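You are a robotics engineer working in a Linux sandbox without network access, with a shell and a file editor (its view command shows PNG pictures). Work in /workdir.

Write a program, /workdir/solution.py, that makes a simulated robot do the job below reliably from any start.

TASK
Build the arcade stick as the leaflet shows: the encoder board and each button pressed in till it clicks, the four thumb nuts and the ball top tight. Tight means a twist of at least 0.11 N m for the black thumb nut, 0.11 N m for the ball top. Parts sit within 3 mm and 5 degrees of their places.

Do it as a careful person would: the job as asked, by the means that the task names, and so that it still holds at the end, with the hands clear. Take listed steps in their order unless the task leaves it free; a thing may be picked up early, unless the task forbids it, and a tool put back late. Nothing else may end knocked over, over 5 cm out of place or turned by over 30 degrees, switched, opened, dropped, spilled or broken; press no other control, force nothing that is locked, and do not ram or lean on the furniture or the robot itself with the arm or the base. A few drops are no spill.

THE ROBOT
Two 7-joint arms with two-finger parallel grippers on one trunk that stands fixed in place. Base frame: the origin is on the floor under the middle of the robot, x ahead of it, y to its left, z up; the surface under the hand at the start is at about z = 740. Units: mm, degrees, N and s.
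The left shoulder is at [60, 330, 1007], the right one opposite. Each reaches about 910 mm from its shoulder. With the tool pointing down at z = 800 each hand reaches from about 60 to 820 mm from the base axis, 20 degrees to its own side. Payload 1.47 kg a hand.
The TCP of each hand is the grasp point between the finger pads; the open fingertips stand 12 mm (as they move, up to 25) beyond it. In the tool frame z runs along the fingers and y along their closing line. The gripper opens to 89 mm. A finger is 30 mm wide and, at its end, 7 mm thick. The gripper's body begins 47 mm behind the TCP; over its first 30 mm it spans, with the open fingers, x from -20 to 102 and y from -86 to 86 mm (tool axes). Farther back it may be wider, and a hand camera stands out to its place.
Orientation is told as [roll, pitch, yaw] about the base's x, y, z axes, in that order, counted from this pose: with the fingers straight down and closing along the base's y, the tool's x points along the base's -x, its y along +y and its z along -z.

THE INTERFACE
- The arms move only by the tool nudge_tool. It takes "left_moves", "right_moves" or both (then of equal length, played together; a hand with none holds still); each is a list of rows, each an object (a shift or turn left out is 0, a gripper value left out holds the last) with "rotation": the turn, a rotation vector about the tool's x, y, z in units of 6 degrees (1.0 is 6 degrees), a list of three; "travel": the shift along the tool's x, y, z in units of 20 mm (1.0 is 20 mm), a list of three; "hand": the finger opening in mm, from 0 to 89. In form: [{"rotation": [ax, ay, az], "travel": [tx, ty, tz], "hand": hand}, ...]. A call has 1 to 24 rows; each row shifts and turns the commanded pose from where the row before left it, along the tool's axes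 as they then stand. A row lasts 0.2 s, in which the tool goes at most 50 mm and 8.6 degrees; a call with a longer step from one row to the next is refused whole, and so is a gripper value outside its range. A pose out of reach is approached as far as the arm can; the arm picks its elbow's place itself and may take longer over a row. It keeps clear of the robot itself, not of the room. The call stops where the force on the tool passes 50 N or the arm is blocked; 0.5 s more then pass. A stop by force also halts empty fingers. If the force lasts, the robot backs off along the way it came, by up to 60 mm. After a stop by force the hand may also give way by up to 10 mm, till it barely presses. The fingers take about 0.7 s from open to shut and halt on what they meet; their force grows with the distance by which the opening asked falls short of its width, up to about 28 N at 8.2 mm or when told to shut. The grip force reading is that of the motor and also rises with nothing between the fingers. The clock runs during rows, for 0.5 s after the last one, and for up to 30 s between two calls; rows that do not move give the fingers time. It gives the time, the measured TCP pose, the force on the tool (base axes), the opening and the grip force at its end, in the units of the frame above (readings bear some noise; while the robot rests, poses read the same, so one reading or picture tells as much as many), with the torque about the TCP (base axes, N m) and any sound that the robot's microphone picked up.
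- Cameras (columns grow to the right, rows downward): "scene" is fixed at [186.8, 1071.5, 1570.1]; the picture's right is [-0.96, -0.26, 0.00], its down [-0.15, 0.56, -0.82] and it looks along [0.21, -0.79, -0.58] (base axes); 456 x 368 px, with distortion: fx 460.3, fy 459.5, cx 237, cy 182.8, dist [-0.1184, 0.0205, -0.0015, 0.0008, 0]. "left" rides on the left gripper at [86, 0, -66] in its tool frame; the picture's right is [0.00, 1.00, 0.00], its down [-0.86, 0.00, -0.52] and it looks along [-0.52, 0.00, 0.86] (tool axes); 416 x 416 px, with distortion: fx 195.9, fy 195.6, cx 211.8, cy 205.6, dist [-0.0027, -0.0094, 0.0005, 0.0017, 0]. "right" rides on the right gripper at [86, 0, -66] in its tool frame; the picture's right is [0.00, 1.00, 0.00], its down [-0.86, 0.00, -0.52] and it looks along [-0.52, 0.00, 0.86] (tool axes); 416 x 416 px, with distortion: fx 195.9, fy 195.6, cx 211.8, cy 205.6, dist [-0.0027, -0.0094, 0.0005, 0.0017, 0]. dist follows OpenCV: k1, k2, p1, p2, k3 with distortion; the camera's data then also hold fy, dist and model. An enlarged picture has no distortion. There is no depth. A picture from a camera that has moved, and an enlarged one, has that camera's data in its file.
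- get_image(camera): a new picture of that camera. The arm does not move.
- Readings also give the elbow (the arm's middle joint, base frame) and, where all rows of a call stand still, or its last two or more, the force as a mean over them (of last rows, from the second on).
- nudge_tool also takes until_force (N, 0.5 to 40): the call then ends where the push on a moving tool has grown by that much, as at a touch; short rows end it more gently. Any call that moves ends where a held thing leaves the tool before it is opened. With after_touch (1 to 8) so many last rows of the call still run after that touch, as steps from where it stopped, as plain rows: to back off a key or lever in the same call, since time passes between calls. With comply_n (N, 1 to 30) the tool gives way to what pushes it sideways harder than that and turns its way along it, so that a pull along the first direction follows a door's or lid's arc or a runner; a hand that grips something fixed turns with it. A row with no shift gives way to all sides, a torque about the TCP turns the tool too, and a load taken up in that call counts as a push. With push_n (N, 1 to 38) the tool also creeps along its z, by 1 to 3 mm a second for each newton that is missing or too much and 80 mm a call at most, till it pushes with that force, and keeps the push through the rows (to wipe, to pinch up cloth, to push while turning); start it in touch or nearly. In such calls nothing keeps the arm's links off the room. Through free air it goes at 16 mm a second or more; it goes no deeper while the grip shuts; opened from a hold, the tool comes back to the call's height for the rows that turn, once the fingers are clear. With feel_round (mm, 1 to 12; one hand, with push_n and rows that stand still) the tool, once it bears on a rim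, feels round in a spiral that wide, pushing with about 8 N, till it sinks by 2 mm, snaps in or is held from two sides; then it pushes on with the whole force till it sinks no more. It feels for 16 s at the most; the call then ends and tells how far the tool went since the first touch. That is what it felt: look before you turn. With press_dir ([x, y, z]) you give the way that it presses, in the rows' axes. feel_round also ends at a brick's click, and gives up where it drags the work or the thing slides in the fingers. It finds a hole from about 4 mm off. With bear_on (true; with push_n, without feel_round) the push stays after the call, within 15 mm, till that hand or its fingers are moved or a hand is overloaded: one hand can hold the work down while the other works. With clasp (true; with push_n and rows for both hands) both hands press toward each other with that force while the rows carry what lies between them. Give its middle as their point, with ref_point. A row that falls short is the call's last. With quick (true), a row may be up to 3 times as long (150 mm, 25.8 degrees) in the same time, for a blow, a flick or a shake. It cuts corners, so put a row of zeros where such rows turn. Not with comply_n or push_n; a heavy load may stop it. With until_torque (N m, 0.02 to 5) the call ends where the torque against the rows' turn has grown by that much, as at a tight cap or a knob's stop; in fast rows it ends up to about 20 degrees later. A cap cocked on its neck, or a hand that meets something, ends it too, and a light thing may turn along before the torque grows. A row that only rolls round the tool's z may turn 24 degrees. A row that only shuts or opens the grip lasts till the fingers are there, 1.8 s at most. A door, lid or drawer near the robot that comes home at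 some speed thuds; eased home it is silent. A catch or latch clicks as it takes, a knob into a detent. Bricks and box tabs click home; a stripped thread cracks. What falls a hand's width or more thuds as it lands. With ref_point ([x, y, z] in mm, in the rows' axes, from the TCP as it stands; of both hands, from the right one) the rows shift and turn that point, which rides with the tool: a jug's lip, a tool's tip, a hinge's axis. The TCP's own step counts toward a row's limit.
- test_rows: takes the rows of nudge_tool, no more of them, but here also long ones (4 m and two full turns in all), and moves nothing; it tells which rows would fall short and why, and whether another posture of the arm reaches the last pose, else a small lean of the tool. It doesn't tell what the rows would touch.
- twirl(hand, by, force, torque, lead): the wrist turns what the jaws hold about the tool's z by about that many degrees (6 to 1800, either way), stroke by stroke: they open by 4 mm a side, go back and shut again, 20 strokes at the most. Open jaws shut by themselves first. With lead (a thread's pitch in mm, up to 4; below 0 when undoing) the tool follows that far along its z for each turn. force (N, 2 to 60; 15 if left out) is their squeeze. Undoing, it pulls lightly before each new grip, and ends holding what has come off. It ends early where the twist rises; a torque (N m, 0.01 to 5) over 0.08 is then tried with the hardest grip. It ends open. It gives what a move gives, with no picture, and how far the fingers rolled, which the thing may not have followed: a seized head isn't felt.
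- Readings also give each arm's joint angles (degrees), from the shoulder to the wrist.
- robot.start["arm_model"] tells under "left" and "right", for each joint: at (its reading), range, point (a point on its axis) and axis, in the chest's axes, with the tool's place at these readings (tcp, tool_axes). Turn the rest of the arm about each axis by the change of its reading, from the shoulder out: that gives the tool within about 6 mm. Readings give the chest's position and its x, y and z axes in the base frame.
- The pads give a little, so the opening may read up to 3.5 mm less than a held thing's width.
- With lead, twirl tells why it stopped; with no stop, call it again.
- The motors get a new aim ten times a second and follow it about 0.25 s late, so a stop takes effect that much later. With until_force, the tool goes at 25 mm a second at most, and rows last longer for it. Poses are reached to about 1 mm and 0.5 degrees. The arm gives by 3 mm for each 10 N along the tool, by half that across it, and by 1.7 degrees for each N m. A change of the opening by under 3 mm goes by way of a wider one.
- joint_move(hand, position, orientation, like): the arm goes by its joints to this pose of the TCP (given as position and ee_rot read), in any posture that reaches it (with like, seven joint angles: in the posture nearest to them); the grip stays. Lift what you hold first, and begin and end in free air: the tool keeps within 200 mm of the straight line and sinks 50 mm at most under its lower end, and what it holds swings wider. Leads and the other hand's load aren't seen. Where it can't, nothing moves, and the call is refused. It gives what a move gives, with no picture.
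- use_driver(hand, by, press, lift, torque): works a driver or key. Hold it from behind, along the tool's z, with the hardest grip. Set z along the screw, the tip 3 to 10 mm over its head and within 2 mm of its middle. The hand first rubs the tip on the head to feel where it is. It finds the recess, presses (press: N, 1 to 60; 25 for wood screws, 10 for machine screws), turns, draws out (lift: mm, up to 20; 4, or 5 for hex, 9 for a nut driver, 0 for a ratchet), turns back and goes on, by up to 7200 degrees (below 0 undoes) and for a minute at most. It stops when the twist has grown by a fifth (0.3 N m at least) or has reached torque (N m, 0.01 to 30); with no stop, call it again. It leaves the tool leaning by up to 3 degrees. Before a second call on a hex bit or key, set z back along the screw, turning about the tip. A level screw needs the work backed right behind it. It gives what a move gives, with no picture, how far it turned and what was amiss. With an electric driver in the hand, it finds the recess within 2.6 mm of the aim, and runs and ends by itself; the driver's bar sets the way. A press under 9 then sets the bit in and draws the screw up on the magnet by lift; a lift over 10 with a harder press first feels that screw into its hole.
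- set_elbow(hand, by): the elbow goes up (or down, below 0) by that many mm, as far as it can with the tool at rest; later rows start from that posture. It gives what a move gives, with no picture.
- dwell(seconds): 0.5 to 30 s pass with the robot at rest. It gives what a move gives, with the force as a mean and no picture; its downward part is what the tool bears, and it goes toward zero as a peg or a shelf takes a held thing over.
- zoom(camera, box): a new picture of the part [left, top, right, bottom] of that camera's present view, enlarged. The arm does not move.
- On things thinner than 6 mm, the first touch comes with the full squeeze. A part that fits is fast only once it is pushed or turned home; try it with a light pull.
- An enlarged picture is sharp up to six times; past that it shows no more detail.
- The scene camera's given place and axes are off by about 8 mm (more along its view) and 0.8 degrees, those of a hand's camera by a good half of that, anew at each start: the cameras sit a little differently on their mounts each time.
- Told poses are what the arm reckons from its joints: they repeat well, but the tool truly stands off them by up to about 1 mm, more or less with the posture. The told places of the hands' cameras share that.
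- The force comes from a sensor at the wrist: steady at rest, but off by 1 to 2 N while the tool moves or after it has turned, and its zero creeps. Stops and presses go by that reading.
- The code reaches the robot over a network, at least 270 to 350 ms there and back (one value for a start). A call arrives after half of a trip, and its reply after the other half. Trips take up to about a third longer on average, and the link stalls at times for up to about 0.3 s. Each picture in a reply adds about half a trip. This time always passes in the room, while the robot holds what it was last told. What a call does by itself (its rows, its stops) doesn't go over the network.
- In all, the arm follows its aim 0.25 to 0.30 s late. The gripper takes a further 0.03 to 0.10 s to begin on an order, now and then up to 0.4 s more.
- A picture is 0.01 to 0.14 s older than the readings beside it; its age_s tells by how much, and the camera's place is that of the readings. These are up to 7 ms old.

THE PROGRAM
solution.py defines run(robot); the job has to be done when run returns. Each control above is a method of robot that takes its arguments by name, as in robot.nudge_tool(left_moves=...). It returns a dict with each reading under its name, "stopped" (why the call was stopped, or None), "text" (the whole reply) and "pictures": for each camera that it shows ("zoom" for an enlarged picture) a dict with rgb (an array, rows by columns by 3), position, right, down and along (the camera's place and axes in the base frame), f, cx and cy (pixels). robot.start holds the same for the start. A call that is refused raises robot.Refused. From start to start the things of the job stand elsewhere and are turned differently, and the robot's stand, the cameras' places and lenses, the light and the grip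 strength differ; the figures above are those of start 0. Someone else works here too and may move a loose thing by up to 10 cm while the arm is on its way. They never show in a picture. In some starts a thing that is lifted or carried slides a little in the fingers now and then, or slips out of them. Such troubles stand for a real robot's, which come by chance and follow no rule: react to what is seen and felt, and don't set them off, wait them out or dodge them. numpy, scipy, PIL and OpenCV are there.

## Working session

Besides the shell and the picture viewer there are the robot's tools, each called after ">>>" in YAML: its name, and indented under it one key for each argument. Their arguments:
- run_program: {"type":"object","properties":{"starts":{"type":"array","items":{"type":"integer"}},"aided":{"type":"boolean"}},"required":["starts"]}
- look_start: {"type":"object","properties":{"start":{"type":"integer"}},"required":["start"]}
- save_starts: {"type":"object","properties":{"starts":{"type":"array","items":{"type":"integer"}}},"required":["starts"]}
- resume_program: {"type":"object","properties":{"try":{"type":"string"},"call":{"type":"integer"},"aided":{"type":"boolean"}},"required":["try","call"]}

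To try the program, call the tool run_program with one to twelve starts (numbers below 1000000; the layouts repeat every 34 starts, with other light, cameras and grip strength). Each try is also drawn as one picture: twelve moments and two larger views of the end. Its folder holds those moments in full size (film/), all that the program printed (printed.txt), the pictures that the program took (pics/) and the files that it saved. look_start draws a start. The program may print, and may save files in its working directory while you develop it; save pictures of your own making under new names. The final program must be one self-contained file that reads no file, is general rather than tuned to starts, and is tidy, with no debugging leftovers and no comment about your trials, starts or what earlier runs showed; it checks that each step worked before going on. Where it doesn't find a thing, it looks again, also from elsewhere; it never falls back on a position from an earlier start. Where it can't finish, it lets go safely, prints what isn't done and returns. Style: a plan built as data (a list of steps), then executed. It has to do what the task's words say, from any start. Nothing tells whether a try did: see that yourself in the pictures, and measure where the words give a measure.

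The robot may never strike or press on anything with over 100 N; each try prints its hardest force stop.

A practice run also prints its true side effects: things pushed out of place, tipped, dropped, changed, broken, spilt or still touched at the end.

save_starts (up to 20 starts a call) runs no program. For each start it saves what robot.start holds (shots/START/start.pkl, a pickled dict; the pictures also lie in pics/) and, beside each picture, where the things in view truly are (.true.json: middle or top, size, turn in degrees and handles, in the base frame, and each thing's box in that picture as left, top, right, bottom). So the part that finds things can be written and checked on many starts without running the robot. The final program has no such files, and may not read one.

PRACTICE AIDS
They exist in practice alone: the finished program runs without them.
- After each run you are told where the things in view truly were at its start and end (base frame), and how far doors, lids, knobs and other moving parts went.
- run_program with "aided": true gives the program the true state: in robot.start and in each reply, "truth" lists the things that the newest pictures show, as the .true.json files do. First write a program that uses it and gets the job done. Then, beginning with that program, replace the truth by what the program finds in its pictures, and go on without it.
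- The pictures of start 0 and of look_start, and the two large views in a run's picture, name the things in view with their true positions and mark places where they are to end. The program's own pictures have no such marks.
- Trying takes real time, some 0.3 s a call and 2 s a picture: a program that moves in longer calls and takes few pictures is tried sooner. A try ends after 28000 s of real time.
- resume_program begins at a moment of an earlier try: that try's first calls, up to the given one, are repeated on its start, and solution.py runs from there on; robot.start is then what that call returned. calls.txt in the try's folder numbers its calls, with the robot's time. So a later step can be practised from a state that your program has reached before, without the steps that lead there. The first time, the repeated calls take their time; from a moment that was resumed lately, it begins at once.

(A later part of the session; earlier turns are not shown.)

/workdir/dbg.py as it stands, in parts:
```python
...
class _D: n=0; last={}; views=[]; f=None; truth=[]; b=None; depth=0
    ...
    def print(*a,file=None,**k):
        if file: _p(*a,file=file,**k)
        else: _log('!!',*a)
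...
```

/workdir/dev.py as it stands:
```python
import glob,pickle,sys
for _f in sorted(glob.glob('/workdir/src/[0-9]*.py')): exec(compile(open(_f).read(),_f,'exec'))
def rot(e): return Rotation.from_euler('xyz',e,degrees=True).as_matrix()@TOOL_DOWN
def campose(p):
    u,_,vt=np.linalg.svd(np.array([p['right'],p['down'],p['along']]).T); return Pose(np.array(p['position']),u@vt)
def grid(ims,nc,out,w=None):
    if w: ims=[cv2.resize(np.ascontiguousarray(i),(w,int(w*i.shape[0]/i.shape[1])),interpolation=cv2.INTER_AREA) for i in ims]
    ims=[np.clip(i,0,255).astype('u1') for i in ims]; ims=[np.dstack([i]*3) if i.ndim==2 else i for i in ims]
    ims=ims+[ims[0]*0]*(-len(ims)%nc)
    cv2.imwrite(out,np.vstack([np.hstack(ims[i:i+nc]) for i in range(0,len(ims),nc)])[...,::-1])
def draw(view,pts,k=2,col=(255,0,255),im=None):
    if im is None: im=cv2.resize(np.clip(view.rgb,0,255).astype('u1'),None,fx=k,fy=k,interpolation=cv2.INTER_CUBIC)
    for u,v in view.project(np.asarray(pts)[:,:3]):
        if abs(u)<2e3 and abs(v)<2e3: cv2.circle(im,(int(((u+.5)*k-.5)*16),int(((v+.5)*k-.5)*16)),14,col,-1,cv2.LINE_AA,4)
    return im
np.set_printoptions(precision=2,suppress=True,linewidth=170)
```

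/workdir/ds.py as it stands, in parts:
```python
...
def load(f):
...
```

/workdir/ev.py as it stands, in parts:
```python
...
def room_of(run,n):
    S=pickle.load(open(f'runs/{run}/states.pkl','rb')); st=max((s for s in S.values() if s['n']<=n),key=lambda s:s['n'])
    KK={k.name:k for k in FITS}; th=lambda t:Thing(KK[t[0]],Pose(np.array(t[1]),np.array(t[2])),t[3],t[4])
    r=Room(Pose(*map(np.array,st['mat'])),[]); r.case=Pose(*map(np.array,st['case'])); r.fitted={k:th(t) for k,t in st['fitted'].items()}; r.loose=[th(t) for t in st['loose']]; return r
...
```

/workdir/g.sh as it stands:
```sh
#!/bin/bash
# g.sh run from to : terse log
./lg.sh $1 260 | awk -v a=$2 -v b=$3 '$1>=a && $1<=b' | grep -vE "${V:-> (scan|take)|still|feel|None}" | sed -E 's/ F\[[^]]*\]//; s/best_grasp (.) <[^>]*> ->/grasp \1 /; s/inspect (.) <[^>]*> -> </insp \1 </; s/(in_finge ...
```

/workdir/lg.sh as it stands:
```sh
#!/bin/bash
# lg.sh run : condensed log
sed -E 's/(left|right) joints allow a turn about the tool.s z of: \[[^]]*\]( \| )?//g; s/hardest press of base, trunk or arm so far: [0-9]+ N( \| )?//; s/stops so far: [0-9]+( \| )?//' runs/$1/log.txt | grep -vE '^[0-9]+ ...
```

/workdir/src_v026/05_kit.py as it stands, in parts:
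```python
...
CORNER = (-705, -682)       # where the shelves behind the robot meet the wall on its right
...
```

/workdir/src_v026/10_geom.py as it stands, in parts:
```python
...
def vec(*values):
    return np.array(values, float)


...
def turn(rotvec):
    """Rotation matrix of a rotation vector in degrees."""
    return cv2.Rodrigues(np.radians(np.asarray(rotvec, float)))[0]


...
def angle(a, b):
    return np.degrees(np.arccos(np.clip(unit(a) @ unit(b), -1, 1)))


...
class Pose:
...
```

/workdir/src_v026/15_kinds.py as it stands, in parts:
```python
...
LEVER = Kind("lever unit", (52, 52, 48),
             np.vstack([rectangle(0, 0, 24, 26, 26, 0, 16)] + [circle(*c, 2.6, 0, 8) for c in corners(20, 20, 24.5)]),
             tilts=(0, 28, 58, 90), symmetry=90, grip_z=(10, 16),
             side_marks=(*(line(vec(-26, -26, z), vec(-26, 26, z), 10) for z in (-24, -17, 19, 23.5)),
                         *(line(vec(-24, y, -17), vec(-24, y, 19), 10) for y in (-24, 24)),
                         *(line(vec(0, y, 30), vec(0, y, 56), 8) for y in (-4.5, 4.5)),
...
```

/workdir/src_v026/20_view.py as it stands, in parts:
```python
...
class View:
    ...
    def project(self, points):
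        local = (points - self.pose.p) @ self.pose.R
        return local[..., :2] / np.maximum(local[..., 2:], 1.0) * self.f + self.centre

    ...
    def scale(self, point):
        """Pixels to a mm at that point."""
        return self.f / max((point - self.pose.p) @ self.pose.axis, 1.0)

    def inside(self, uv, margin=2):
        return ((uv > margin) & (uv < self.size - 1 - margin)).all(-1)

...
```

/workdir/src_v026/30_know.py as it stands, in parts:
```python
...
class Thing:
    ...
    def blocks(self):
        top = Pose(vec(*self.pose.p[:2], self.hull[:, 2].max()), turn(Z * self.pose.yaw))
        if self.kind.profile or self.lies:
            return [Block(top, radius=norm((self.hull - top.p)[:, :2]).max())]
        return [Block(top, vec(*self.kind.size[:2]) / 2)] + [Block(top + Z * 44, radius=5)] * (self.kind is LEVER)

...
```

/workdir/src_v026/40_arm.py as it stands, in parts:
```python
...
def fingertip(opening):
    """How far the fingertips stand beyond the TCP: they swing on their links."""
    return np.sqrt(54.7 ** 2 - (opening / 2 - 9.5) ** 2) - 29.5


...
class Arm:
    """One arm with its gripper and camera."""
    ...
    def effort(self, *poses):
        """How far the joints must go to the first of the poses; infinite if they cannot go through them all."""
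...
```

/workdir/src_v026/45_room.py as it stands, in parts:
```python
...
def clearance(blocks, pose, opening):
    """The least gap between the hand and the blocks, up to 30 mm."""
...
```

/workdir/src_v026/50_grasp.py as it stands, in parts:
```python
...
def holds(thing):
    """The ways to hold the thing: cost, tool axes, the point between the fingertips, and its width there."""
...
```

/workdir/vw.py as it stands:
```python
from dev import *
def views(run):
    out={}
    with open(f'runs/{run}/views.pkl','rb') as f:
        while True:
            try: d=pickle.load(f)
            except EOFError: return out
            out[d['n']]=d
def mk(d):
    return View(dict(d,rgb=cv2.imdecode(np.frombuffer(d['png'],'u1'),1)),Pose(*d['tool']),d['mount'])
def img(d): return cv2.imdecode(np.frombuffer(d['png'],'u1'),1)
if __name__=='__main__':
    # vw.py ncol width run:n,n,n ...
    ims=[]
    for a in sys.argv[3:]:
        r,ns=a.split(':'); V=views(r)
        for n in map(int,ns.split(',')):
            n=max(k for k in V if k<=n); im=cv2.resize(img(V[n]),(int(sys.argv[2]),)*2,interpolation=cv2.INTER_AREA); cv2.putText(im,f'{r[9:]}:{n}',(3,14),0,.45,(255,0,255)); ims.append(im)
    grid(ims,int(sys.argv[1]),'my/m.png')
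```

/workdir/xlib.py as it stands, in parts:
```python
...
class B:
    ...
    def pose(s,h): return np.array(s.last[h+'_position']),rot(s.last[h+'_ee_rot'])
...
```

View /workdir/my/m.png

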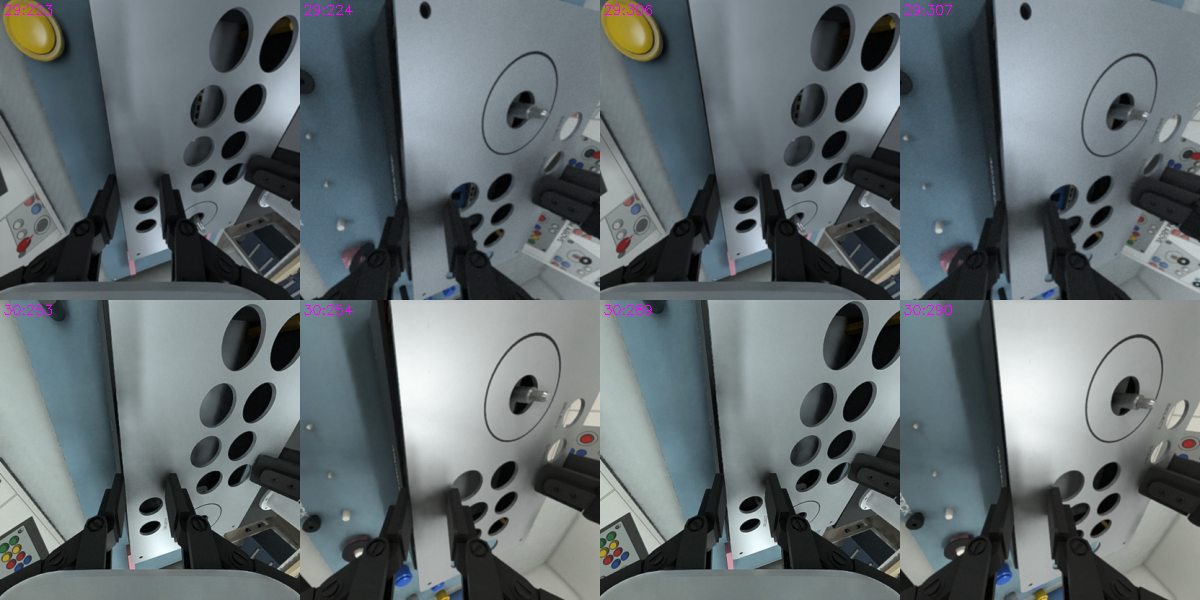

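```bash
cd /workdir && diff <(sed -n '/^def hook/,$p' src_v024/50_grasp.py) <(sed -n '/^def hook/,$p' src_v025/50_grasp.py); diff <(sed -n '/def lay_panel/,$p' src_v024/70_builder.py) <(sed -n '/def lay_panel/,$p' src_v025/70_builder.py); cat src/05_kit.py; for r in runs/02[456]_*; do n=$(grep -E '0.70 ->' $r/log.txt | head -1 | cut -d' ' -f1); [ -n "$n" ] && echo -n "$(basename $r | sed s/_start/:/)[$(grep -cE '0.70 ->' $r/log.txt)] $(awk -v n=$n '$1==n-1{a=$2} $1==n{printf "%.1f", $2-a}' $r/calls.txt)  "; done
```

```text
# ---------------------------------------------------------------- the kit (mm)
# The case's frame lies in the middle of its rim, with y toward the lever's end.

CASE_HALF = (85.0, 130.0)
FLOOR, MAT, TABLE, DECK = -51.0, -55.0, -66.0, 3.0     # levels in the case's frame; the deck is the fitted panel
SHAFT = (-4, 78)
STUDS = ((-73, 118), (73, -118), (-73, -118), (73, 118))
LARGE_HOLES = {"blue": ((-39, 14), (0, 14)), "red": ((-25, -23), (14, -23)),
               "yellow": ((-25, -60), (14, -60)), "green": ((-31, -97), (8, -97))}
SMALL_HOLES = ((62, 62), (62, 28))
BUTTON_DEPTH = 17.4     # how far a button sinks into its hole before it is pressed

# The kit's work mat and what stands on it and round it, in the frame of the case as it is set out.
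MAT_EXTENT = ((-194, 144), (-408, 408))
TABLE_EXTENT = ((-242, 320), (-520, 440))
LEAFLET_FOOT, LEAFLET_SPAN = 215, (-200, 300)
TRAY_EDGE, BASKET_EDGE = -468, 435
CORNER = (-705, -682)       # where the shelves behind the robot meet the wall on its right
STANDS = ([((-149, -145), (y - 2, y + 2), MAT + 8) for y in (149, 101, 53, 5)]
          + [((-151, -143), (-52, -44), MAT + 12), ((-112, -106), (-348, -342), MAT + 12),
             ((89, 118), (-359, -302), MAT + 12), ((-159, -135), (-122, -98), MAT + 12),
             ((71, 87), (222, 358), MAT + 22), ((-137, -121), (222, 358), MAT + 22)])
024:11[1] 3.5  024:13[1] 3.6  024:16[1] 3.5  024:22[1] 3.3  024:24[1] 3.7  024:28[1] 3.5  024:3[1] 3.4  024:32[1] 3.8  024:33[1] 3.6  024:7[1] 3.4  024:8[1] 3.6  025:0[124] 1.6  025:1[89] 2.1  025:10[15] 2.3  025:12[2] 2.5  025:14[1] 3.5  025:15[2] 3.2  025:17[1] 3.4  025:2[1] 3.5  025:4[1] 3.5  025:5[1] 3.9  025:6[61] 1.4  025:9[1] 3.5  026:0[1] 3.8  026:1[15] 2.8  026:26[1] 3.4  026:27[2] 3.2  026:29[61] 3.5  026:30[17] 3.1  
```

```bash
cd /workdir && for r in 026_start1 026_start30 026_start29 026_start27 025_start10 025_start12 025_start1; do echo -n "$r: "; for n in $(grep -E '0.70 ->' runs/$r/log.txt | head -16 | cut -d' ' -f1); do awk -v n=$n '$1==n-1{a=$2} $1==n{b=$2; printf "%.1f", $2-a} $1==n+1{printf "/%.1f ", $2-b}' runs/$r/calls.txt; done; echo; done; W=170 ./g.sh 026_start1 282 292;  W=170 ./g.sh 026_start1 320 368; cat src/80_plan.py
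```

```text
026_start1: 2.8/1.0 1.9/1.1 1.5/1.2 1.5/1.1 1.7/1.2 2.0/1.3 1.7/1.2 2.1/1.3 1.8/1.3 1.7/1.3 2.0/1.3 1.5/1.3 1.8/1.3 1.3/1.3 1.9/1.3 
026_start30: 3.1/1.3 2.5/1.4 2.5/1.5 2.5/1.5 2.6/1.4 2.3/1.4 2.3/1.3 1.9/1.5 2.3/1.4 2.5/1.4 2.7/1.4 2.0/1.3 1.6/1.4 1.4/1.5 2.2/1.4 2.4/1.4 
026_start29: 3.5/1.3 2.6/1.3 2.5/1.3 2.3/1.2 2.5/1.2 2.1/1.2 2.2/1.3 2.0/1.3 2.4/1.3 2.6/1.3 2.3/1.3 2.4/1.3 2.0/1.4 2.3/1.2 2.5/1.2 3.2/1.2 
026_start27: 3.2/1.8 2.8/2.9 
025_start10: 2.3/1.1 1.5/1.1 2.0/1.0 1.7/1.1 1.6/1.1 1.7/1.2 1.6/1.3 1.7/1.2 2.0/1.2 1.7/1.2 1.6/1.3 1.5/1.3 1.8/1.3 1.8/1.3 1.7/1.3 
025_start12: 2.5/1.3 3.0/2.9 
025_start1: 2.1/1.1 1.9/1.1 1.9/1.1 1.3/1.1 1.8/1.1 1.5/1.3 1.7/1.3 3.1/1.1 2.2/1.1 2.1/1.3 2.0/1.3 1.8/1.3 2.0/1.3 1.8/1.3 1.5/1.3 2.4/1.3 
282 951s move [482.8 54.8 869.5]y-0.1t0 -3.00 8 -> True 
284 951s sight [482.8 54.8 869.5]y-0.1t0 -> < button [482.4 54.5 868.6] t2 0.55> TRUE[panel [0.4 -0.5 -0.4] t2] 
285 953s move [483.2 55.1 869.5]y0.3t2 -3.00 2 -> True 
286 956s move [483.2 55.1 830.3]y0.3t2 -3.00 5 -> True 
288 956s sight [483.2 55.1 830.3]y0.3t2 -> < button [483. 54.1 829.7] t0 0.58> TRUE[panel [1. 0.1 0.7] t0] 
289 958s move [483. 55.8 830.3]y0.1t2 -3.00 2 -> True 
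290 960s move [483. 55.8 822.1]y0.1t2 -3.00 2 -> True 
291 962s move [483. 55.8 813.6]y0.1t2 -3.00 0.70 -> False 
292 964s move [483. 55.8 820.1]y0.1t2 -3.00 2 -> True 

320 1005s move [481.8 57.6 820.1]y0.1t2 -3.00 2 -> True 
321 1008s move [481.8 57.6 869.5]y0.1t2 -3.00 8 -> True 
322 1010s move [476.9 115.1 869.5]y18.1t2 -3.00 8 -> True 
323 1013s move [472.1 172.7 869.5]y36.1t1 -3.00 8 -> True 
324 1015s move [467.2 230.3 869.5]y54.0t1 -3.00 8 -> True 
325 1018s move [462.4 287.8 869.5]y72.0t0 -3.00 8 -> True 
326 1020s move [457.5 345.4 869.5]y89.9t0 -3.00 8 -> True 
327 1026s move [457.5 345.4 774.3]y89.9t0 -3.00 4 -> True 
328 1029s move [457.5 345.4 774.8]y89.9t0 7.00 1 -> True 
333 1039s !! button panel at (0, 0): the panel does not go on the studs
333 1039s > recover 
368 1126s !! button panel at (0, 0): TEST gives up
368 1126s > recover 



# ---------------------------------------------------------------- the plan

@dataclass(eq=False)
class Fit:
    """How a kind of part goes in. Heights count from where it ends."""
    z: float            # of its middle, in the case's frame
    actions: tuple
    entry: float = 0    # where it can first touch its seat
    caught: float = 0   # under this it has gone in
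    deepest: float = 0  # how far the hand takes it
    lead: float = 0     # its thread's pitch
    rubs: bool = False  # its fit is so close that it is rubbed round on the rim


@dataclass(eq=False)
class Step:
    title: str
    actions: tuple
    kind: Kind = None
    colour: str = ""
    seat: Pose = None
    fit: Fit = None


PRESSED = Fit(-2.35, (Builder.insert, Builder.let_go, Builder.press), entry=18.4, caught=14.8, deepest=12.4)
FITS = {
    BOARD: Fit(-39.3, (Builder.insert, Builder.snap_held, Builder.let_go, Builder.look_over), 8, 2.5, -2),
    LEVER: Fit(-26, (Builder.insert, Builder.let_go, Builder.look_over), entry=17, caught=8, deepest=-3),
    PANEL: Fit(1.5, (Builder.lay_panel, Builder.feel_panel)),
    NUT: Fit(10, (Builder.insert, Builder.tighten), entry=9, caught=6.3, deepest=1, lead=0.7),
    LARGE: PRESSED,
    SMALL: PRESSED,
    SLEEVE: Fit(15, (Builder.insert, Builder.let_go, Builder.look_over), entry=43.5, caught=8, deepest=-2, rubs=True),
    WASHER: Fit(4, (Builder.insert, Builder.let_go, Builder.look_over), entry=39, caught=20, deepest=3.5),
    BALL: Fit(49.1, (Builder.insert, Builder.tighten), entry=10.4, caught=9.1, deepest=4, lead=1.0),
}


def fitting(kind, place, colour=""):
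    fit = FITS[kind]
    title = f"fit the {colour + ' ' * bool(colour)}{kind.name} at {place}"
    return Step(title, fit.actions + (Builder.follow_case,), kind, colour, Pose(vec(*place, fit.z)), fit)


PLAN = [
    Step("find the case and the parts", (Builder.get_ready, Builder.survey)),
    fitting(BOARD, (0, -42)),
    fitting(LEVER, SHAFT),
    fitting(PANEL, (0, 0)),
    *(fitting(NUT, stud) for stud in STUDS),
    *(fitting(LARGE, hole, colour) for colour, holes in LARGE_HOLES.items() for hole in holes),
    *(fitting(SMALL, hole) for hole in SMALL_HOLES),
    fitting(SLEEVE, SHAFT),
    fitting(WASHER, SHAFT),
    fitting(BALL, SHAFT),
]
ATTEMPTS = 8


def perform(builder, step):
    """Does the step's actions. One that fails is tried again; if the part has gone astray, all are."""
    actions = list(step.actions)
    for builder.attempt in range(ATTEMPTS):
        try:
            if builder.attempt and builder.room:
                builder.recover()
            while actions:
                actions[0](builder, step)
                actions.pop(0)
            return True
        except Trouble as trouble:
            print(f"{step.title}: {trouble}")
            if isinstance(trouble, Lost):
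                break
            if isinstance(trouble, Missing):
                builder.room.fitted.pop(step, None)
                builder.room.changed.append(trouble.place)
                actions = list(step.actions)
    return False


def run(robot):
    builder = Builder(robot)
    undone = list(PLAN)
    while undone and perform(builder, undone[0]):
        undone.pop(0)
    try:
        if builder.room:
            builder.recover()
            for arm in builder.arms:
                builder.park(arm)
    except Trouble as trouble:
        print(f"the hands could not be drawn back: {trouble}")
    print("not done: " + "; ".join(step.title for step in undone) if undone else "the arcade stick is built")
```

```bash
cd /workdir && V=xxx W=190 ./g.sh 026_start1 333 368 | head -24; V=xxx W=190 ./g.sh 026_start1 249 256;  python3 vw.py 4 300 026_start1:252,254,339,341
```

```text
333 1039s !! button panel at (0, 0): the panel does not go on the studs
333 1039s > recover 
341 1049s inspect L <gray button [457.5 345.4 774.3] t0 1.00> -> None 
341 1049s > scan -25.80 290.44 290.00
343 1051s > scan 0 0 290
345 1057s > scan -170 0 290
347 1062s > scan 0 200 290
349 1068s > scan 0 -200 290
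351 1073s > scan -170 200 290
353 1078s > scan -170 -200 290
355 1083s > scan 190 0 290
357 1090s > scan 190 200 290
359 1097s > scan 190 -200 290
363 1108s > scan 0 370 290
366 1119s > scan -170 370 290
368 1126s > scan 0 -400 290
368 1126s !! button panel at (0, 0): TEST gives up
368 1126s > recover 

249 891s ===== button panel at (0, 0) cpu 485
254 898s insp L <gray button [457.5 345.4 774.3] t0 0.86> TRUE[panel [-0.5 0.4 0.3] t0] 
```

View /workdir/my/m.png

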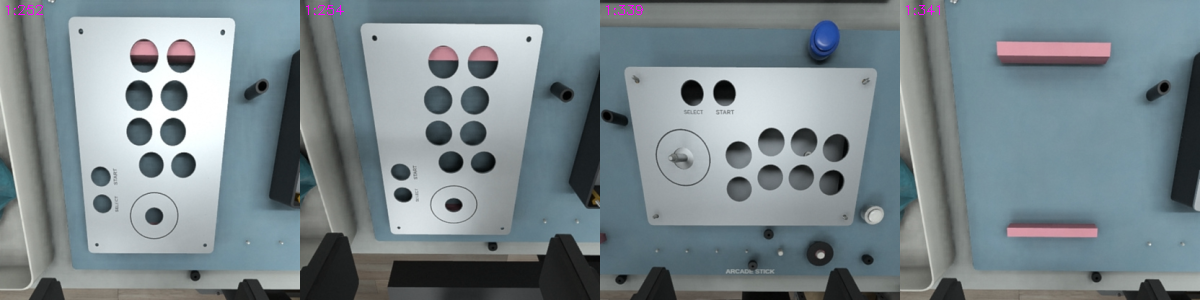

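```bash
cd /workdir && cat src/65_handler.py; W=170 ./g.sh 026_start31 146 300 | head -60
```

```text
# ---------------------------------------------------------------- handling parts

MEETING = (-20, -215, 140)      # where one hand passes a part to the other, in the mat's frame


def from_above(held):
    return held.kind is BALL or held.pose.axis[2] < -0.55


def sits_straight(held, fit):
    """Whether a held part is in line with the tool, and in its middle if it is to be screwed on."""
    return angle(held.pose.axis, -Z) < 3.5 and abs(held.pose.inv.p[:2]).max() < (2 if fit.lead else 13)


def most_upright(arm):
    """The held part's axes when it is as upright as it can be without the hand reaching under it."""
    held, hand = arm.held, hand_points(round(arm.opening))[0]
    for lean in (60, BALL_TILT, 15)[held.kind is BALL:] if from_above(held) else ():
        tool = swing(TOOL_DOWN @ held.pose.axis, Z, lean) @ TOOL_DOWN
        if (hand @ tool[2]).min() > (held.hull @ tool[2]).min() - 5:
            return tool @ held.pose.R
    return TOOL_DOWN @ held.pose.R


class Handler(Finder):
    """Picks loose parts up, turns them the right way up, carries them and sets them down."""

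    def __init__(self, robot):
        super().__init__(robot)
        self.failed_grasps = []
        self.doubted = []       # places at which the last look before a grasp missed the part
        self.attempt = 0        # how often the present step has failed

    def pick(self, thing, *places, may_clear=True):
        """Takes the thing with the arm that suits the places, and returns that arm."""
        choices = []
        for arm in self.by_reach(thing.pose.p, *places):
            grasp = best_grasp(arm, thing, self.room.blocks(thing), self.failed_grasps)
            if grasp:
                choices.append((grasp.cost + 4 * len(choices), arm, grasp))
            if grasp and grasp.cost < 5:
                break
        if not choices:
            raise Trouble(f"the {thing.kind.name} is out of reach")
        _, arm, grasp = min(choices, key=lambda choice: choice[0])
        if may_clear and self.clear_way(thing, grasp.pose, grasp.opening):
            return self.pick(thing, *places, may_clear=False)
        if grasp.gap < -9:
            self.room.empty.append(thing.pose.p)
            self.room.forget(thing)
            raise Missing(f"there is no room for the fingers round the {thing.kind.name}", thing.pose.p)
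        back = -grasp.pose.axis
        depth = min(thing.kind.size[2], 24) + 6
        self.failed_grasps.append(grasp.pose)
        self.travel(self.use(arm), grasp.pose + back * depth, thing, grasp.opening)
        if arm.feel(grasp.pose + back * depth, step=5, force=4) > 3:
            raise Missing(f"the way to the {thing.kind.name} is blocked", thing.pose.p)
        self.check_still_there(arm, thing)
        arm.home_in(grasp.pose + back * (depth - 2))
        if arm.feel(grasp.pose, step=2.5, force=3) > 1.8:
            raise Missing(f"the fingers met something beside the {thing.kind.name}", thing.pose.p)
        arm.take(thing, grasp.width)
        self.failed_grasps.pop()
        self.room.forget(thing)
        free = arm.aim + self.room.overhang(thing)
        arm.go(free + Z * 3, free + Z * 24, step=6)
        return arm

    def check_still_there(self, arm, thing):
        """A last look before the grasp, unless the thing is hidden or such a look has been wrong about it."""
        view = arm.look(thing.pose.p, 60 + max(thing.kind.size))
        if self.room.hides(thing, view.pose.p) or any(norm(place - thing.pose.p) < 2.5 for place in self.doubted):
            return
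        seen = refine([view], thing, LEVEL, (2.5, 1.6, 0.9))
        if seen.score < 0.25 or norm(seen.pose.p - thing.pose.p) > 3.5:
            self.doubted.append(thing.pose.p)
            self.failed_grasps.pop()
            raise Missing(f"the {thing.kind.name} is no longer where it was seen", thing.pose.p)

    def clear_way(self, target, pose, opening):
        """Moves a part away that would be under the hand; tells whether there was one."""
        for guess in self.room.likely:
            if guess is not target and clearance(guess.blocks, pose, opening) < 1:
                thing = self.confirm(guess)
                if thing and thing.kind is not PANEL and clearance(thing.blocks, pose, opening) < 1:
                    self.set_down(self.turn_upright(self.pick(thing, may_clear=False)), away_from=pose.p)
                return True
        return False

    def carry(self, arm, pose):
        """Takes the held part to the pose, or just above it, low and slowly so that it cannot fall far."""
        if arm.aim.axis[2] > -0.5:
            self.travel(arm, self.under(arm, arm.aim))
        room, start = self.room, arm.aim
        blocks = room.blocks() + [room.box((-900, 900), (-900, 900), MAT + 29)]
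        low = [block for block in blocks if block.top < room.case.p[2] + 140]
        short, least = turn_of(pose.R @ start.R.T), min(0, clearance(room.blocks(), start, arm.opening)) - 2
        changes = [short] + [short - 360 * unit(short)] * bool(norm(short) > 80)
        for way, change in itertools.product(room.ways(start.p, pose.p, np.mean(arm.held.kind.size[:2]) / 2)[:8], changes):
            shares = np.linspace(0, 1, max(len(way), int(norm(change) / 8) + 2))
            points = np.transpose([np.interp(shares, np.linspace(0, 1, len(way)), values) for values in way.T])
            poses = low_over(low, [Pose(point, turn(change * share) @ start.R) for point, share in zip(points, shares)], arm)
            if arm.effort(*poses[::2], pose) < np.inf and all(clearance(blocks, at, arm.opening) > least for at in poses):
                if arm.move(*poses, pose + Z * max(0, poses[-1].p[2] - pose.p[2]), step=17):
                    return
                room.changed.append(arm.pose.p)
                break
        self.travel(arm, pose)

    @staticmethod
    def under(arm, pose):
        """The pose with the fingers down, near the mat, from which the hand rises most easily to the given one."""
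        poses = sorted((Pose(pose.p - Z * 150, down(yaw)) for yaw in range(0, 360, 45)), key=pose.turn_to)
        return next((low for low in poses if arm.effort(low, low + Z * 100) < np.inf), poses[0])

    def check_hold(self, arm, slack=5):
        """Makes sure that the part still sits in the fingers as it was taken, to that many degrees."""
        held = arm.held
        expected = replace(held, pose=arm.pose @ held.pose)
        seen = in_fingers(arm.look(expected.pose.p, 45 + 1.2 * max(held.kind.size)), expected)
        if seen.score > 0.4 and (norm(seen.pose.p - expected.pose.p) > 2.2 or seen.pose.turn_to(expected.pose) > slack):
            arm.held = replace(held, pose=arm.pose.inv @ seen.pose)
            raise Trouble(f"the {held.kind.name} has slid in the fingers")

    def turn_upright(self, arm):
        """Passes a round part with a free end from hand to hand till one holds it from above; returns that arm."""
        while arm.held.kind.profile and abs(arm.held.pose.axis[1]) < 0.7 and not from_above(arm.held):
            arm = self.hand_over(arm)
        return arm

    def hold_out(self, giver):
        """Holds the part's free end toward the other hand: returns that hand's axes for taking it, and the part."""
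        held, side, meeting = giver.held, -giver.side, self.room.mat(MEETING)
        end_on = abs(held.pose.axis[2]) > 0.7
        axes = turn(X * 90 * side) @ down(180) if end_on else down(90 * side)
        pose = Pose(meeting - axes @ held.pose.p, axes)
        self.carry(giver, self.under(giver, pose))
        self.travel(giver, pose)
        self.check_hold(giver, 10)
        part = replace(held, pose=giver.pose @ held.pose)
        out = part.pose.axis * np.sign(part.pose.axis[1]) * side
        return swing(Y * side, out) @ turn(X * -90 * side) @ down(180 - 90 * side), part

    def hand_over(self, giver):
        axes, part = self.hold_out(giver)
        taker, out = self.other(giver), -axes[:, 2]
        width = part.kind.width(np.sign(out @ part.pose.axis))
        goal = Pose(part.pose(Z * part.kind.waist) + out * (HAND_GAP + fingertip(width)), axes)
        self.travel(taker, goal + out * 85, opening=max(width + 10, 38))
        try:
            taker.home_in(goal + out * 40, goal + out * 22, step=15)
            if taker.feel(goal, step=2, force=3) > 1.8:
                raise Trouble("the hands could not meet")
            taker.take(part, width)
        except Trouble:
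            taker.grip(width + 10)
            taker.go(goal + out * 85, step=15)
            raise
        giver.release(12)
        giver.go(giver.aim + out * -85, step=15)
        return self.use(taker)

    def look_under(self, arm):
        """Shows the underside of a held ball to the other hand's camera, to learn where its hole is."""
        axes, ball = self.hold_out(arm)
        viewer = self.other(arm)
        self.travel(viewer, Pose(ball.pose.p - axes @ [30, 0, 110], axes), opening=80)
        seen = with_hole([viewer.look(ball.pose.p, 90)], ball)
        if not seen or angle(seen.pose.axis, ball.pose.axis) > 8:
            arm.held = replace(ball, pose=arm.pose.inv @ (seen.pose if seen else ball.pose.varied(FREE[3] * 90)))
        self.park(viewer)

    def goal_for(self, arm, place, turns, rise=0.0, wrist_free=False):
        """The tool's pose that puts the held part in the place, turned by any of these; None if there is none."""
        blocks, options = self.room.blocks(), []
        for yaw in turns:
            goal = place.turned(turn(Z * yaw), place.p) @ arm.held.pose.inv
            cost = arm.effort(self.room.above(goal, arm.held), goal)
            if cost < np.inf and clearance(self.room.columns, goal, arm.opening) > 5:
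                cost += goal.turn_to(arm.pose) + 3 * wrist_free * abs(arm.chain.solve(goal)[6])
                options.append((cost + 20 * max(0, 4 - clearance(blocks, goal + Z * rise, arm.opening + 8)), goal))
        return min(options, key=lambda option: option[0])[1] if options else None

    def free_spot(self, near, away_from):
        """A place on the mat with room round it that both arms reach."""
        room = self.room
        spots = room.mat(grid_of((160, 16), (380, 16), 0) + [-25, 0, MAT])
        space = np.min([block.aside(spots) for block in room.obstacles() + room.grounds[:1]]
                       + [10 - room.grounds[1].aside(spots)], axis=0)
        for arm in self.arms:
            space -= np.maximum(0, np.abs(norm((spots - arm.chain.shoulder)[:, :2]) - 460) - 200)
        if away_from is not None:
            space = np.minimum(space, norm(spots - away_from) - 70)
        return spots[np.argmax(np.minimum(space, 60) - norm(spots - near) / 50)]

    def set_down(self, arm, away_from=None):
        """Sets the held part on a free place of the mat: upright if it can, else with its top toward the robot."""
        held, turns, axes = arm.held, np.arange(0, 360, 30), most_upright(arm)
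        if held.kind is LEVER and axes[2, 2] < 0.8:
            turns = turns[np.abs(wrap(turns + heading(axes[:, 2]))) > 110]
        place = Pose(self.free_spot(arm.pose.p, away_from) - Z * (held.kind.hull @ axes[2]).min(), axes)
        goal = self.goal_for(arm, place, turns)
        if goal is None:
            raise Trouble(f"there is no place to set the {held.kind.name} down")
        self.carry(self.use(arm), goal + Z * 30)
        arm.feel(goal + Z * 14, step=5, force=3)
        arm.feel(goal + Z * -8, step=1.5)
        self.room.settle(replace(held, pose=arm.pose @ held.pose))
        arm.release(10)
        self.rise(arm)

    def fetch(self, step):
        """Takes up a part for the step so that it can be fitted: returns the arm and its pose at the seat."""
        seat, fit = self.room.case @ step.seat, step.fit
        for handled in range(7):
            thing = self.find(step.kind, step.colour, seat.p)
            if thing.kind is BALL and (handled or self.attempt) and angle(thing.pose.axis, Z) < 1:
                self.look_round(thing)
            arm = self.pick(thing, seat.p)
            if thing.kind is BALL and self.attempt and sits_straight(arm.held, fit):
                self.look_under(arm)
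            if sits_straight(arm.held, fit):
                turns = range(0, 360, step.kind.symmetry or 15)
                if goal := self.goal_for(arm, self.room.case @ arm.skew @ step.seat, turns, fit.deepest, fit.lead > 0):
                    return arm, goal
            self.set_down(self.turn_upright(arm))
        raise Trouble(f"the {step.kind.name} could not be taken the right way")

    def recover(self):
        """Frees both hands and lifts them clear; what they hold is set down on the mat."""
        for arm in sorted(self.arms, key=lambda arm: bool(arm.held)):
            if arm.held:
                self.set_down(arm)
            elif not arm.parked:
                arm.release(5 if arm.opening > 3 else 0)
                self.rise(arm)
146 680s !! lever unit at (-4, 78): the lever unit is no longer where it was seen
146 680s > recover 
151 689s > move_case [483.1 55.6 805.7]y0.2t0
157 715s insp R <red lever [486.9 28.9 785.5] t99 0.39> TRUE[unit [-0.1 18.9 3.5] t105] 
157 715s grasp R G([488.1 -14.6 796.7]y-88.5t0 c11.5 gap16.8 o20) 
157 715s grasp L G([488.1 -14.6 796.7]y91.5t0 c11.3 gap16.8 o20) 
165 734s > set_down R
165 734s > carry R [405.7 -142.3 822.3]y-150.0t0
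175 754s insp R <red lever [449.5 -116.4 776.7] t90 0.49> TRUE[unit [19.5 11.6 -0.3] t90] 
175 754s grasp R G([411.6 -138.7 794.7]y-149.6t0 c11.1 gap13.9 o20) 
175 754s grasp L G([411.6 -138.7 794.7]y30.4t0 c11.4 gap13.9 o20) 
182 768s > set_down R
182 768s > carry R [404.5 -159.4 825.4]y-120.0t0
192 786s insp R <red lever [426.5 -121.2 776.7] t90 0.48> TRUE[unit [11.5 19.8 -0.3] t90] 
192 786s grasp R G([404.7 -159.5 794.7]y-119.6t0 c11.4 gap2.8 o20) 
192 786s grasp L G([404.7 -159.5 794.7]y60.4t0 c11.5 gap2.8 o20) 
199 801s > set_down R
199 801s > carry R [404.6 -159.2 825.7]y-120.0t0
209 818s insp R <red lever [426.9 -121.1 776.7] t90 0.47> TRUE[unit [11.9 19.9 -0.3] t90] 
209 818s grasp R G([405.1 -159.4 794.7]y-119.7t0 c11.6 gap2.6 o20) 
209 818s grasp L G([405.1 -159.4 794.7]y60.3t0 c11.7 gap2.6 o20) 
216 833s > set_down R
216 833s > carry R [404.8 -158.9 825.3]y-120.0t0
226 851s insp R <red lever [426.6 -120.8 776.7] t90 0.46> TRUE[unit [10.6 19.2 -0.3] t90] 
226 851s grasp R G([405. -159.1 794.7]y-119.4t0 c11.5 gap2.7 o20) 
226 851s grasp L G([405. -159.1 794.7]y60.6t0 c11.6 gap2.7 o20) 
233 866s > set_down R
233 866s > carry R [404.8 -159. 825.4]y-120.0t0
243 883s insp R <red lever [427.2 -121.1 776.7] t90 0.48> TRUE[unit [11.2 19.9 -0.3] t90] 
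243 883s grasp R G([405.5 -159.4 794.7]y-119.6t0 c12.1 gap2.2 o20) 
243 883s grasp L G([405.5 -159.4 794.7]y60.4t0 c12.2 gap2.2 o20) 
250 898s > set_down R
250 898s > carry R [404.9 -158.7 825.6]y-120.0t0
260 915s insp R <red lever [427.2 -120.7 776.7] t90 0.48> TRUE[unit [11.2 19.3 -0.3] t90] 
260 915s grasp R G([405.3 -158.9 794.7]y-119.8t0 c11.7 gap2.5 o20) 
260 915s grasp L G([405.3 -158.9 794.7]y60.2t0 c11.8 gap2.5 o20) 
267 930s > set_down R
267 930s > carry R [404.9 -158.8 825.2]y-120.0t0
273 942s !! lever unit at (-4, 78): the lever unit could not be taken the right way
273 942s > recover 
277 946s > move_case [483.2 55.5 805.7]y0.2t0
281 953s insp R <red lever [427.1 -121.1 776.7] t90 0.47> TRUE[unit [11.1 19.9 -0.3] t90] 
281 953s grasp R G([405.2 -159.2 794.7]y-119.9t0 c11.6 gap2.5 o20) 
281 953s grasp L G([405.2 -159.2 794.7]y60.1t0 c11.8 gap2.5 o20) 
288 968s > set_down R
288 968s > carry R [404.7 -159.1 825.3]y-120.0t0
298 984s insp R <red lever [426.4 -120.2 776.7] t90 0.47> TRUE[unit [11.4 19.8 -0.3] t90] 
298 984s grasp R G([404.7 -158.5 794.7]y-119.5t0 c11.2 gap3.2 o20) 
298 984s grasp L G([404.7 -158.5 794.7]y60.5t0 c11.4 gap3.2 o20) 
```

```bash
cd /workdir && export OMP_NUM_THREADS=1 OPENBLAS_NUM_THREADS=1 && cat > t.py <<'E'
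from ev import *
ims=[]
for s,name,a,b in ((20,'lever',128,174),(23,'lever',134,203),(25,'lever',161,212),(19,'board',68,106),(23,'board',90,120),(25,'board',84,104)):
    run=f'026_start{s}'; V=views(run); best=[]
    for n,d in V.items():
        if not a<=n<=b: continue
        t=[t for t in d['truth'] or [] if name in t['name']]
        if not t: continue
        v=mk(d); c=vec(*t[0]['centre'])
        if v.inside(v.project(c),70*v.scale(c)): best.append((angle(v.pose.p-c,Z),n,v,c,t[0]))
    best.sort(key=lambda x:x[0])
    print(s,name,best[0][3],best[0][4]['tilt'],[b[1] for b in best])
    for _,n,v,c,t in (best[0],best[-1]):
        u=v.project(c); h=int(70*v.scale(c)); im=cv2.resize(cv2.getRectSubPix(img(V[n]),(2*h,2*h),tuple(map(float,u))),(200,200)); cv2.putText(im,f'{s}:{n}',(3,14),0,.45,(255,0,255)); ims.append(im)
grid(ims,6,'my/m.png')
E
python3 t.py; for a in "20 128 174" "23 90 203" "25 84 104" "25 161 212" "19 68 106"; do set -- $a; echo "== $1"; V="scan|still|feel|recover|move_case" W=150 ./g.sh 026_start$1 $2 $3 | head -12; done
```

```text
20 lever [440. 144. 813.] 23 [136, 132]
23 lever [567.  -9. 772.] 132 [189, 187]
25 lever [495.  18. 781.] 111 [165, 175]
19 board [399. -39. 789.] 57 [74]
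23 board [497. -59. 772.] 70 [95, 101]
25 board [ 654. -131.  755.] 164 [104, 90]
== 20
128 594s inspect L <gray lever [429.6 133.6 779.5] t0 0.50> -> None 
128 594s !! lever unit at (-4, 78): the lever unit does not sit in its seat
140 639s inspect L <white lever [376. 157.6 778.5] t0 0.43> -> None 
144 648s insp L <white lever [490.4 155. 785.9] t8 0.34> 
148 684s inspect L <gray lever [492.5 -45.8 778.5] t0 0.34> -> None 
169 926s inspect R <gray lever [557.6 -264.3 763.5] t0 0.45> -> None 
169 926s REFUSED jm [410. -370. 1307.] [-0. -0. 180.]
174 938s !! lever unit at (-4, 78): TEST gives up

== 23
120 544s !! encoder board at (0, -42): TEST gives up
121 561s ===== lever unit at (-4, 78) cpu 341
126 571s insp L <white lever [531.6 -29.1 775.3] t0 0.68> TRUE[unit [-0.4 -0.1 -21.7] t0] 
126 571s grasp L G([531.6 -29.1 807.9]y-175.6t0 c0.1 gap11.5 o63) 
132 583s take L <white lever [531.6 -29.1 775.3] t0 1.00> 52 -> None o=52.1
133 585s > carry L [428.1 233.4 844.3]y179.9t0
133 585s !! TESTDROP lever unit
134 589s !! lever unit at (-4, 78): the lever unit has slipped out of the fingers
146 656s inspect L <gray lever [426.4 226.1 764.3] t0 0.36> -> None 
157 730s insp L <gray lever [380.9 250.9 789.1] t17 0.31> 
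161 741s inspect L <white lever [426. 242.6 764.3] t0 0.36> -> None 
165 776s inspect L <white lever [531.1 0.1 784.7] t28 0.40> -> None 
== 25
84 367s !! encoder board at (0, -42): the encoder board has slipped out of the fingers
104 502s !! encoder board at (0, -42): TEST gives up

== 25
161 683s inspect L <gray lever [479.1 133.7 780.3] t0 0.50> -> None 
161 683s !! lever unit at (-4, 78): the lever unit does not sit in its seat
173 738s inspect L <gray lever [524.8 148.6 779.3] t0 0.43> -> None 
179 778s insp L <red lever [494.3 30.7 792.3] t96 0.32> TRUE[unit [-0.7 12.7 11.3] t111] 
183 788s inspect L <gray lever [477.8 126.1 764.3] t0 0.36> -> None 
191 846s inspect L <gray lever [418.5 158.1 788.7] t28 0.34> -> None 
195 855s inspect L <white lever [477.7 143. 764.3] t0 0.33> -> None 
201 912s inspect L <black lever [409.8 155.4 779.3] t0 0.35> -> None 
212 1021s inspect R <gray lever [606.1 -261.6 764.3] t0 0.39> -> None 
212 1021s !! lever unit at (-4, 78): TEST gives up

== 19
68 247s !! encoder board at (0, -42): the encoder board has slipped out of the fingers
92 430s inspect L <blue encoder [396.6 -34.2 761.9] t4 0.42> -> None 
98 467s inspect L <blue encoder [411.5 -35.4 772. ] t45 0.34> -> None 
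101 474s REFUSED jm [410. -370. 1307.] [-0. -0. 180.]
106 495s !! encoder board at (0, -42): TEST gives up
```

View /workdir/my/m.png

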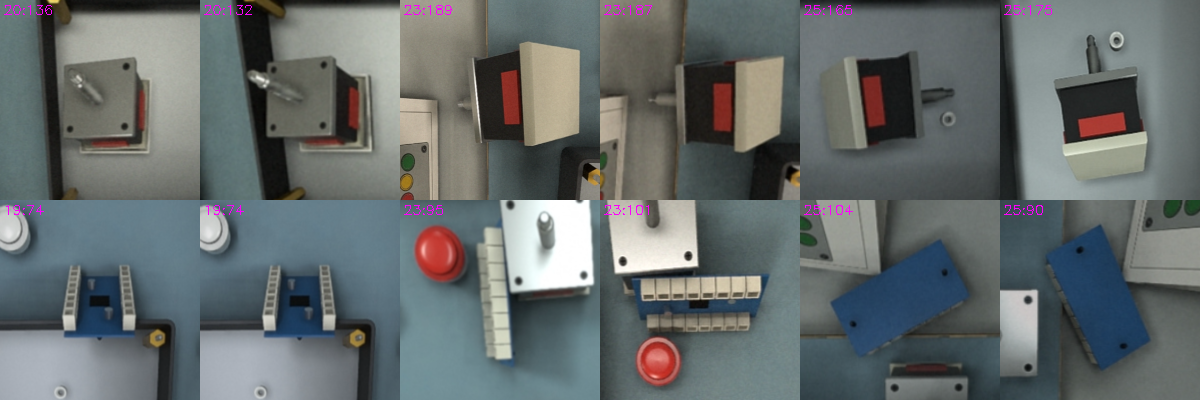

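```bash
cd /workdir && export OMP_NUM_THREADS=1 OPENBLAS_NUM_THREADS=1 && cat dev.py | head -30; grep -h -A12 "WTEST.*40\.[0-9]$" runs/026_*/log.txt | grep '!!' | grep -v WTEST | cut -d' ' -f3- | sort | uniq -c; cat > t.py <<'E'
from ev import *
class R: start=pickle.load(open('shots/31/start.pkl','rb'))
arms=[Arm(R,n) for n in('left','right')]
room=room_of('026_start31',200); room.loose=[t for t in room.loose if t.kind is not LEVER]
t=Thing(LEVER,Pose(vec(427,-121,776.7),turn(Z*-120)@turn(Y*90)),'red',1)
for arm in arms:
  arm.chain.corner=room.mat([*CORNER,0])[:2]
  for cost,axes,tips,w in holds(t):
    if w>20 and abs(cost-round(cost*4)/4)<1e-6:
        g=Pose(tips-axes[:,2]*fingertip(w),axes)
        print(arm.name,cost,round(angle(g.axis,-Z)),round(g.R[2,0],2),round(clearance(room.blocks(t),g,63),1),arm.effort(g+(Z*85-g.axis*30),g))
E
python3 t.py; for s in 18 19; do W=130 ./g.sh 026_start$s 120 290 | grep -E "insp|grasp|!!" | head -16; done
```

```text
import glob,pickle,sys
for _f in sorted(glob.glob('/workdir/src/[0-9]*.py')): exec(compile(open(_f).read(),_f,'exec'))
def rot(e): return Rotation.from_euler('xyz',e,degrees=True).as_matrix()@TOOL_DOWN
def campose(p):
    u,_,vt=np.linalg.svd(np.array([p['right'],p['down'],p['along']]).T); return Pose(np.array(p['position']),u@vt)
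def grid(ims,nc,out,w=None):
    if w: ims=[cv2.resize(np.ascontiguousarray(i),(w,int(w*i.shape[0]/i.shape[1])),interpolation=cv2.INTER_AREA) for i in ims]
    ims=[np.clip(i,0,255).astype('u1') for i in ims]; ims=[np.dstack([i]*3) if i.ndim==2 else i for i in ims]
    ims=ims+[ims[0]*0]*(-len(ims)%nc)
    cv2.imwrite(out,np.vstack([np.hstack(ims[i:i+nc]) for i in range(0,len(ims),nc)])[...,::-1])
def draw(view,pts,k=2,col=(255,0,255),im=None):
    if im is None: im=cv2.resize(np.clip(view.rgb,0,255).astype('u1'),None,fx=k,fy=k,interpolation=cv2.INTER_CUBIC)
    for u,v in view.project(np.asarray(pts)[:,:3]):
        if abs(u)<2e3 and abs(v)<2e3: cv2.circle(im,(int(((u+.5)*k-.5)*16),int(((v+.5)*k-.5)*16)),14,col,-1,cv2.LINE_AA,4)
    return im
np.set_printoptions(precision=2,suppress=True,linewidth=170)
      4 !! the arcade stick is built
      2 !! the dust washer is no longer where it was seen
left 13.75 35 -0.57 1.3 101.06483235897417
left 22.5 0 0.0 6.4 83.15618761695376
left 8.75 55 0.82 -5.9 inf
left 22.5 0 0.0 6.4 298.3956618625427
right 13.75 35 -0.57 1.3 234.06842257520435
right 22.5 0 0.0 6.4 435.26074424042434
right 8.75 55 0.82 -5.9 305.2886219844342
right 22.5 0 0.0 6.4 108.2890137148267
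123 602s insp L <white lever [429.3 49.5 783.4] t6 0.41> TRUE[unit [0.3 -3.5 -22.6] t13] 
123 602s grasp L G([429.4 52.9 815.9]y-177.3t6 c0.1 gap29.1 o63) 
133 622s !! lever unit at (-4, 78): the lever unit has slid in the fingers
133 622s !! TESTDROP lever unit
134 629s !! lever unit at (-4, 78): the lever unit has slipped out of the fingers
144 673s insp L <red lever [459.7 -58.5 777.3] t90 0.52> TRUE[unit [2.7 20.5 0.3] t90] 
144 673s grasp L G([454.2 -102.2 795.3]y82.8t0 c11.5 gap10.1 o20) 
144 673s grasp R G([454.2 -102.2 795.3]y-97.2t0 c11.3 gap10.1 o20) 
152 690s !! TESTDROP lever unit
153 695s !! lever unit at (-4, 78): the lever unit has slipped out of the fingers
163 733s insp L <red lever [437.3 -151. 777.3] t90 0.61> TRUE[unit [14.3 15. 0.3] t90] 
163 733s grasp L G([407.5 -183.5 795.3]y47.5t0 c11.2 gap9.3 o20) 
163 733s grasp R G([407.5 -183.5 795.3]y-132.5t0 c11.4 gap9.3 o20) 
181 767s insp L <red lever [329.8 -168.2 777.3] t90 0.66> TRUE[unit [10.8 17.8 0.3] t90] 
181 767s grasp L G([307.8 -206.3 795.3]y60.1t0 c11.0 gap14.7 o20) 
181 767s grasp R G([307.8 -206.3 795.3]y-119.9t0 c11.5 gap14.7 o20) 
120 526s !! TESTDROP lever unit
121 531s !! lever unit at (-4, 78): the lever unit has slipped out of the fingers
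131 570s insp L <red lever [424.8 -95.8 776.9] t90 0.60> TRUE[unit [-3.2 21.2 -0.1] t90] 
131 570s grasp L G([431.4 -139.3 794.9]y98.7t0 c11.1 gap18.8 o20) 
131 570s grasp R G([429.1 -124. 789.9]y-81.3t55 c10.8 gap2.4 o63) 
148 603s insp L <red lever [328.3 -102.5 776.9] t90 0.62> TRUE[unit [10.3 18.5 -0.1] t90] 
148 603s grasp L G([314.2 -127.3 789.9]y-119.5t55 c10.4 gap9.4 o63) 
148 603s grasp R G([306.6 -140.8 794.9]y-119.5t0 c11.5 gap18.8 o20) 
162 636s !! lever unit at (-4, 78): the left arm finds no clear way
169 646s insp L <red lever [328.5 -102.8 776.9] t90 0.53> TRUE[unit [10.5 18.2 -0.1] t90] 
169 646s grasp L G([306.7 -141. 794.9]y60.2t0 c11.6 gap18.8 o20) 
169 646s grasp R G([306.7 -141. 794.9]y-119.8t0 c11.5 gap18.8 o20) 
187 680s insp L <red lever [327.9 -102.3 776.9] t90 0.60> TRUE[unit [10.9 19.7 -0.1] t90] 
187 680s grasp L G([306.2 -140.6 794.9]y60.5t0 c11.0 gap18.8 o20) 
187 680s grasp R G([306.2 -140.6 794.9]y-119.5t0 c11.5 gap18.8 o20) 
204 711s insp L <red lever [328.1 -102.5 776.9] t90 0.56> TRUE[unit [11.1 19.5 -0.1] t90] 
```

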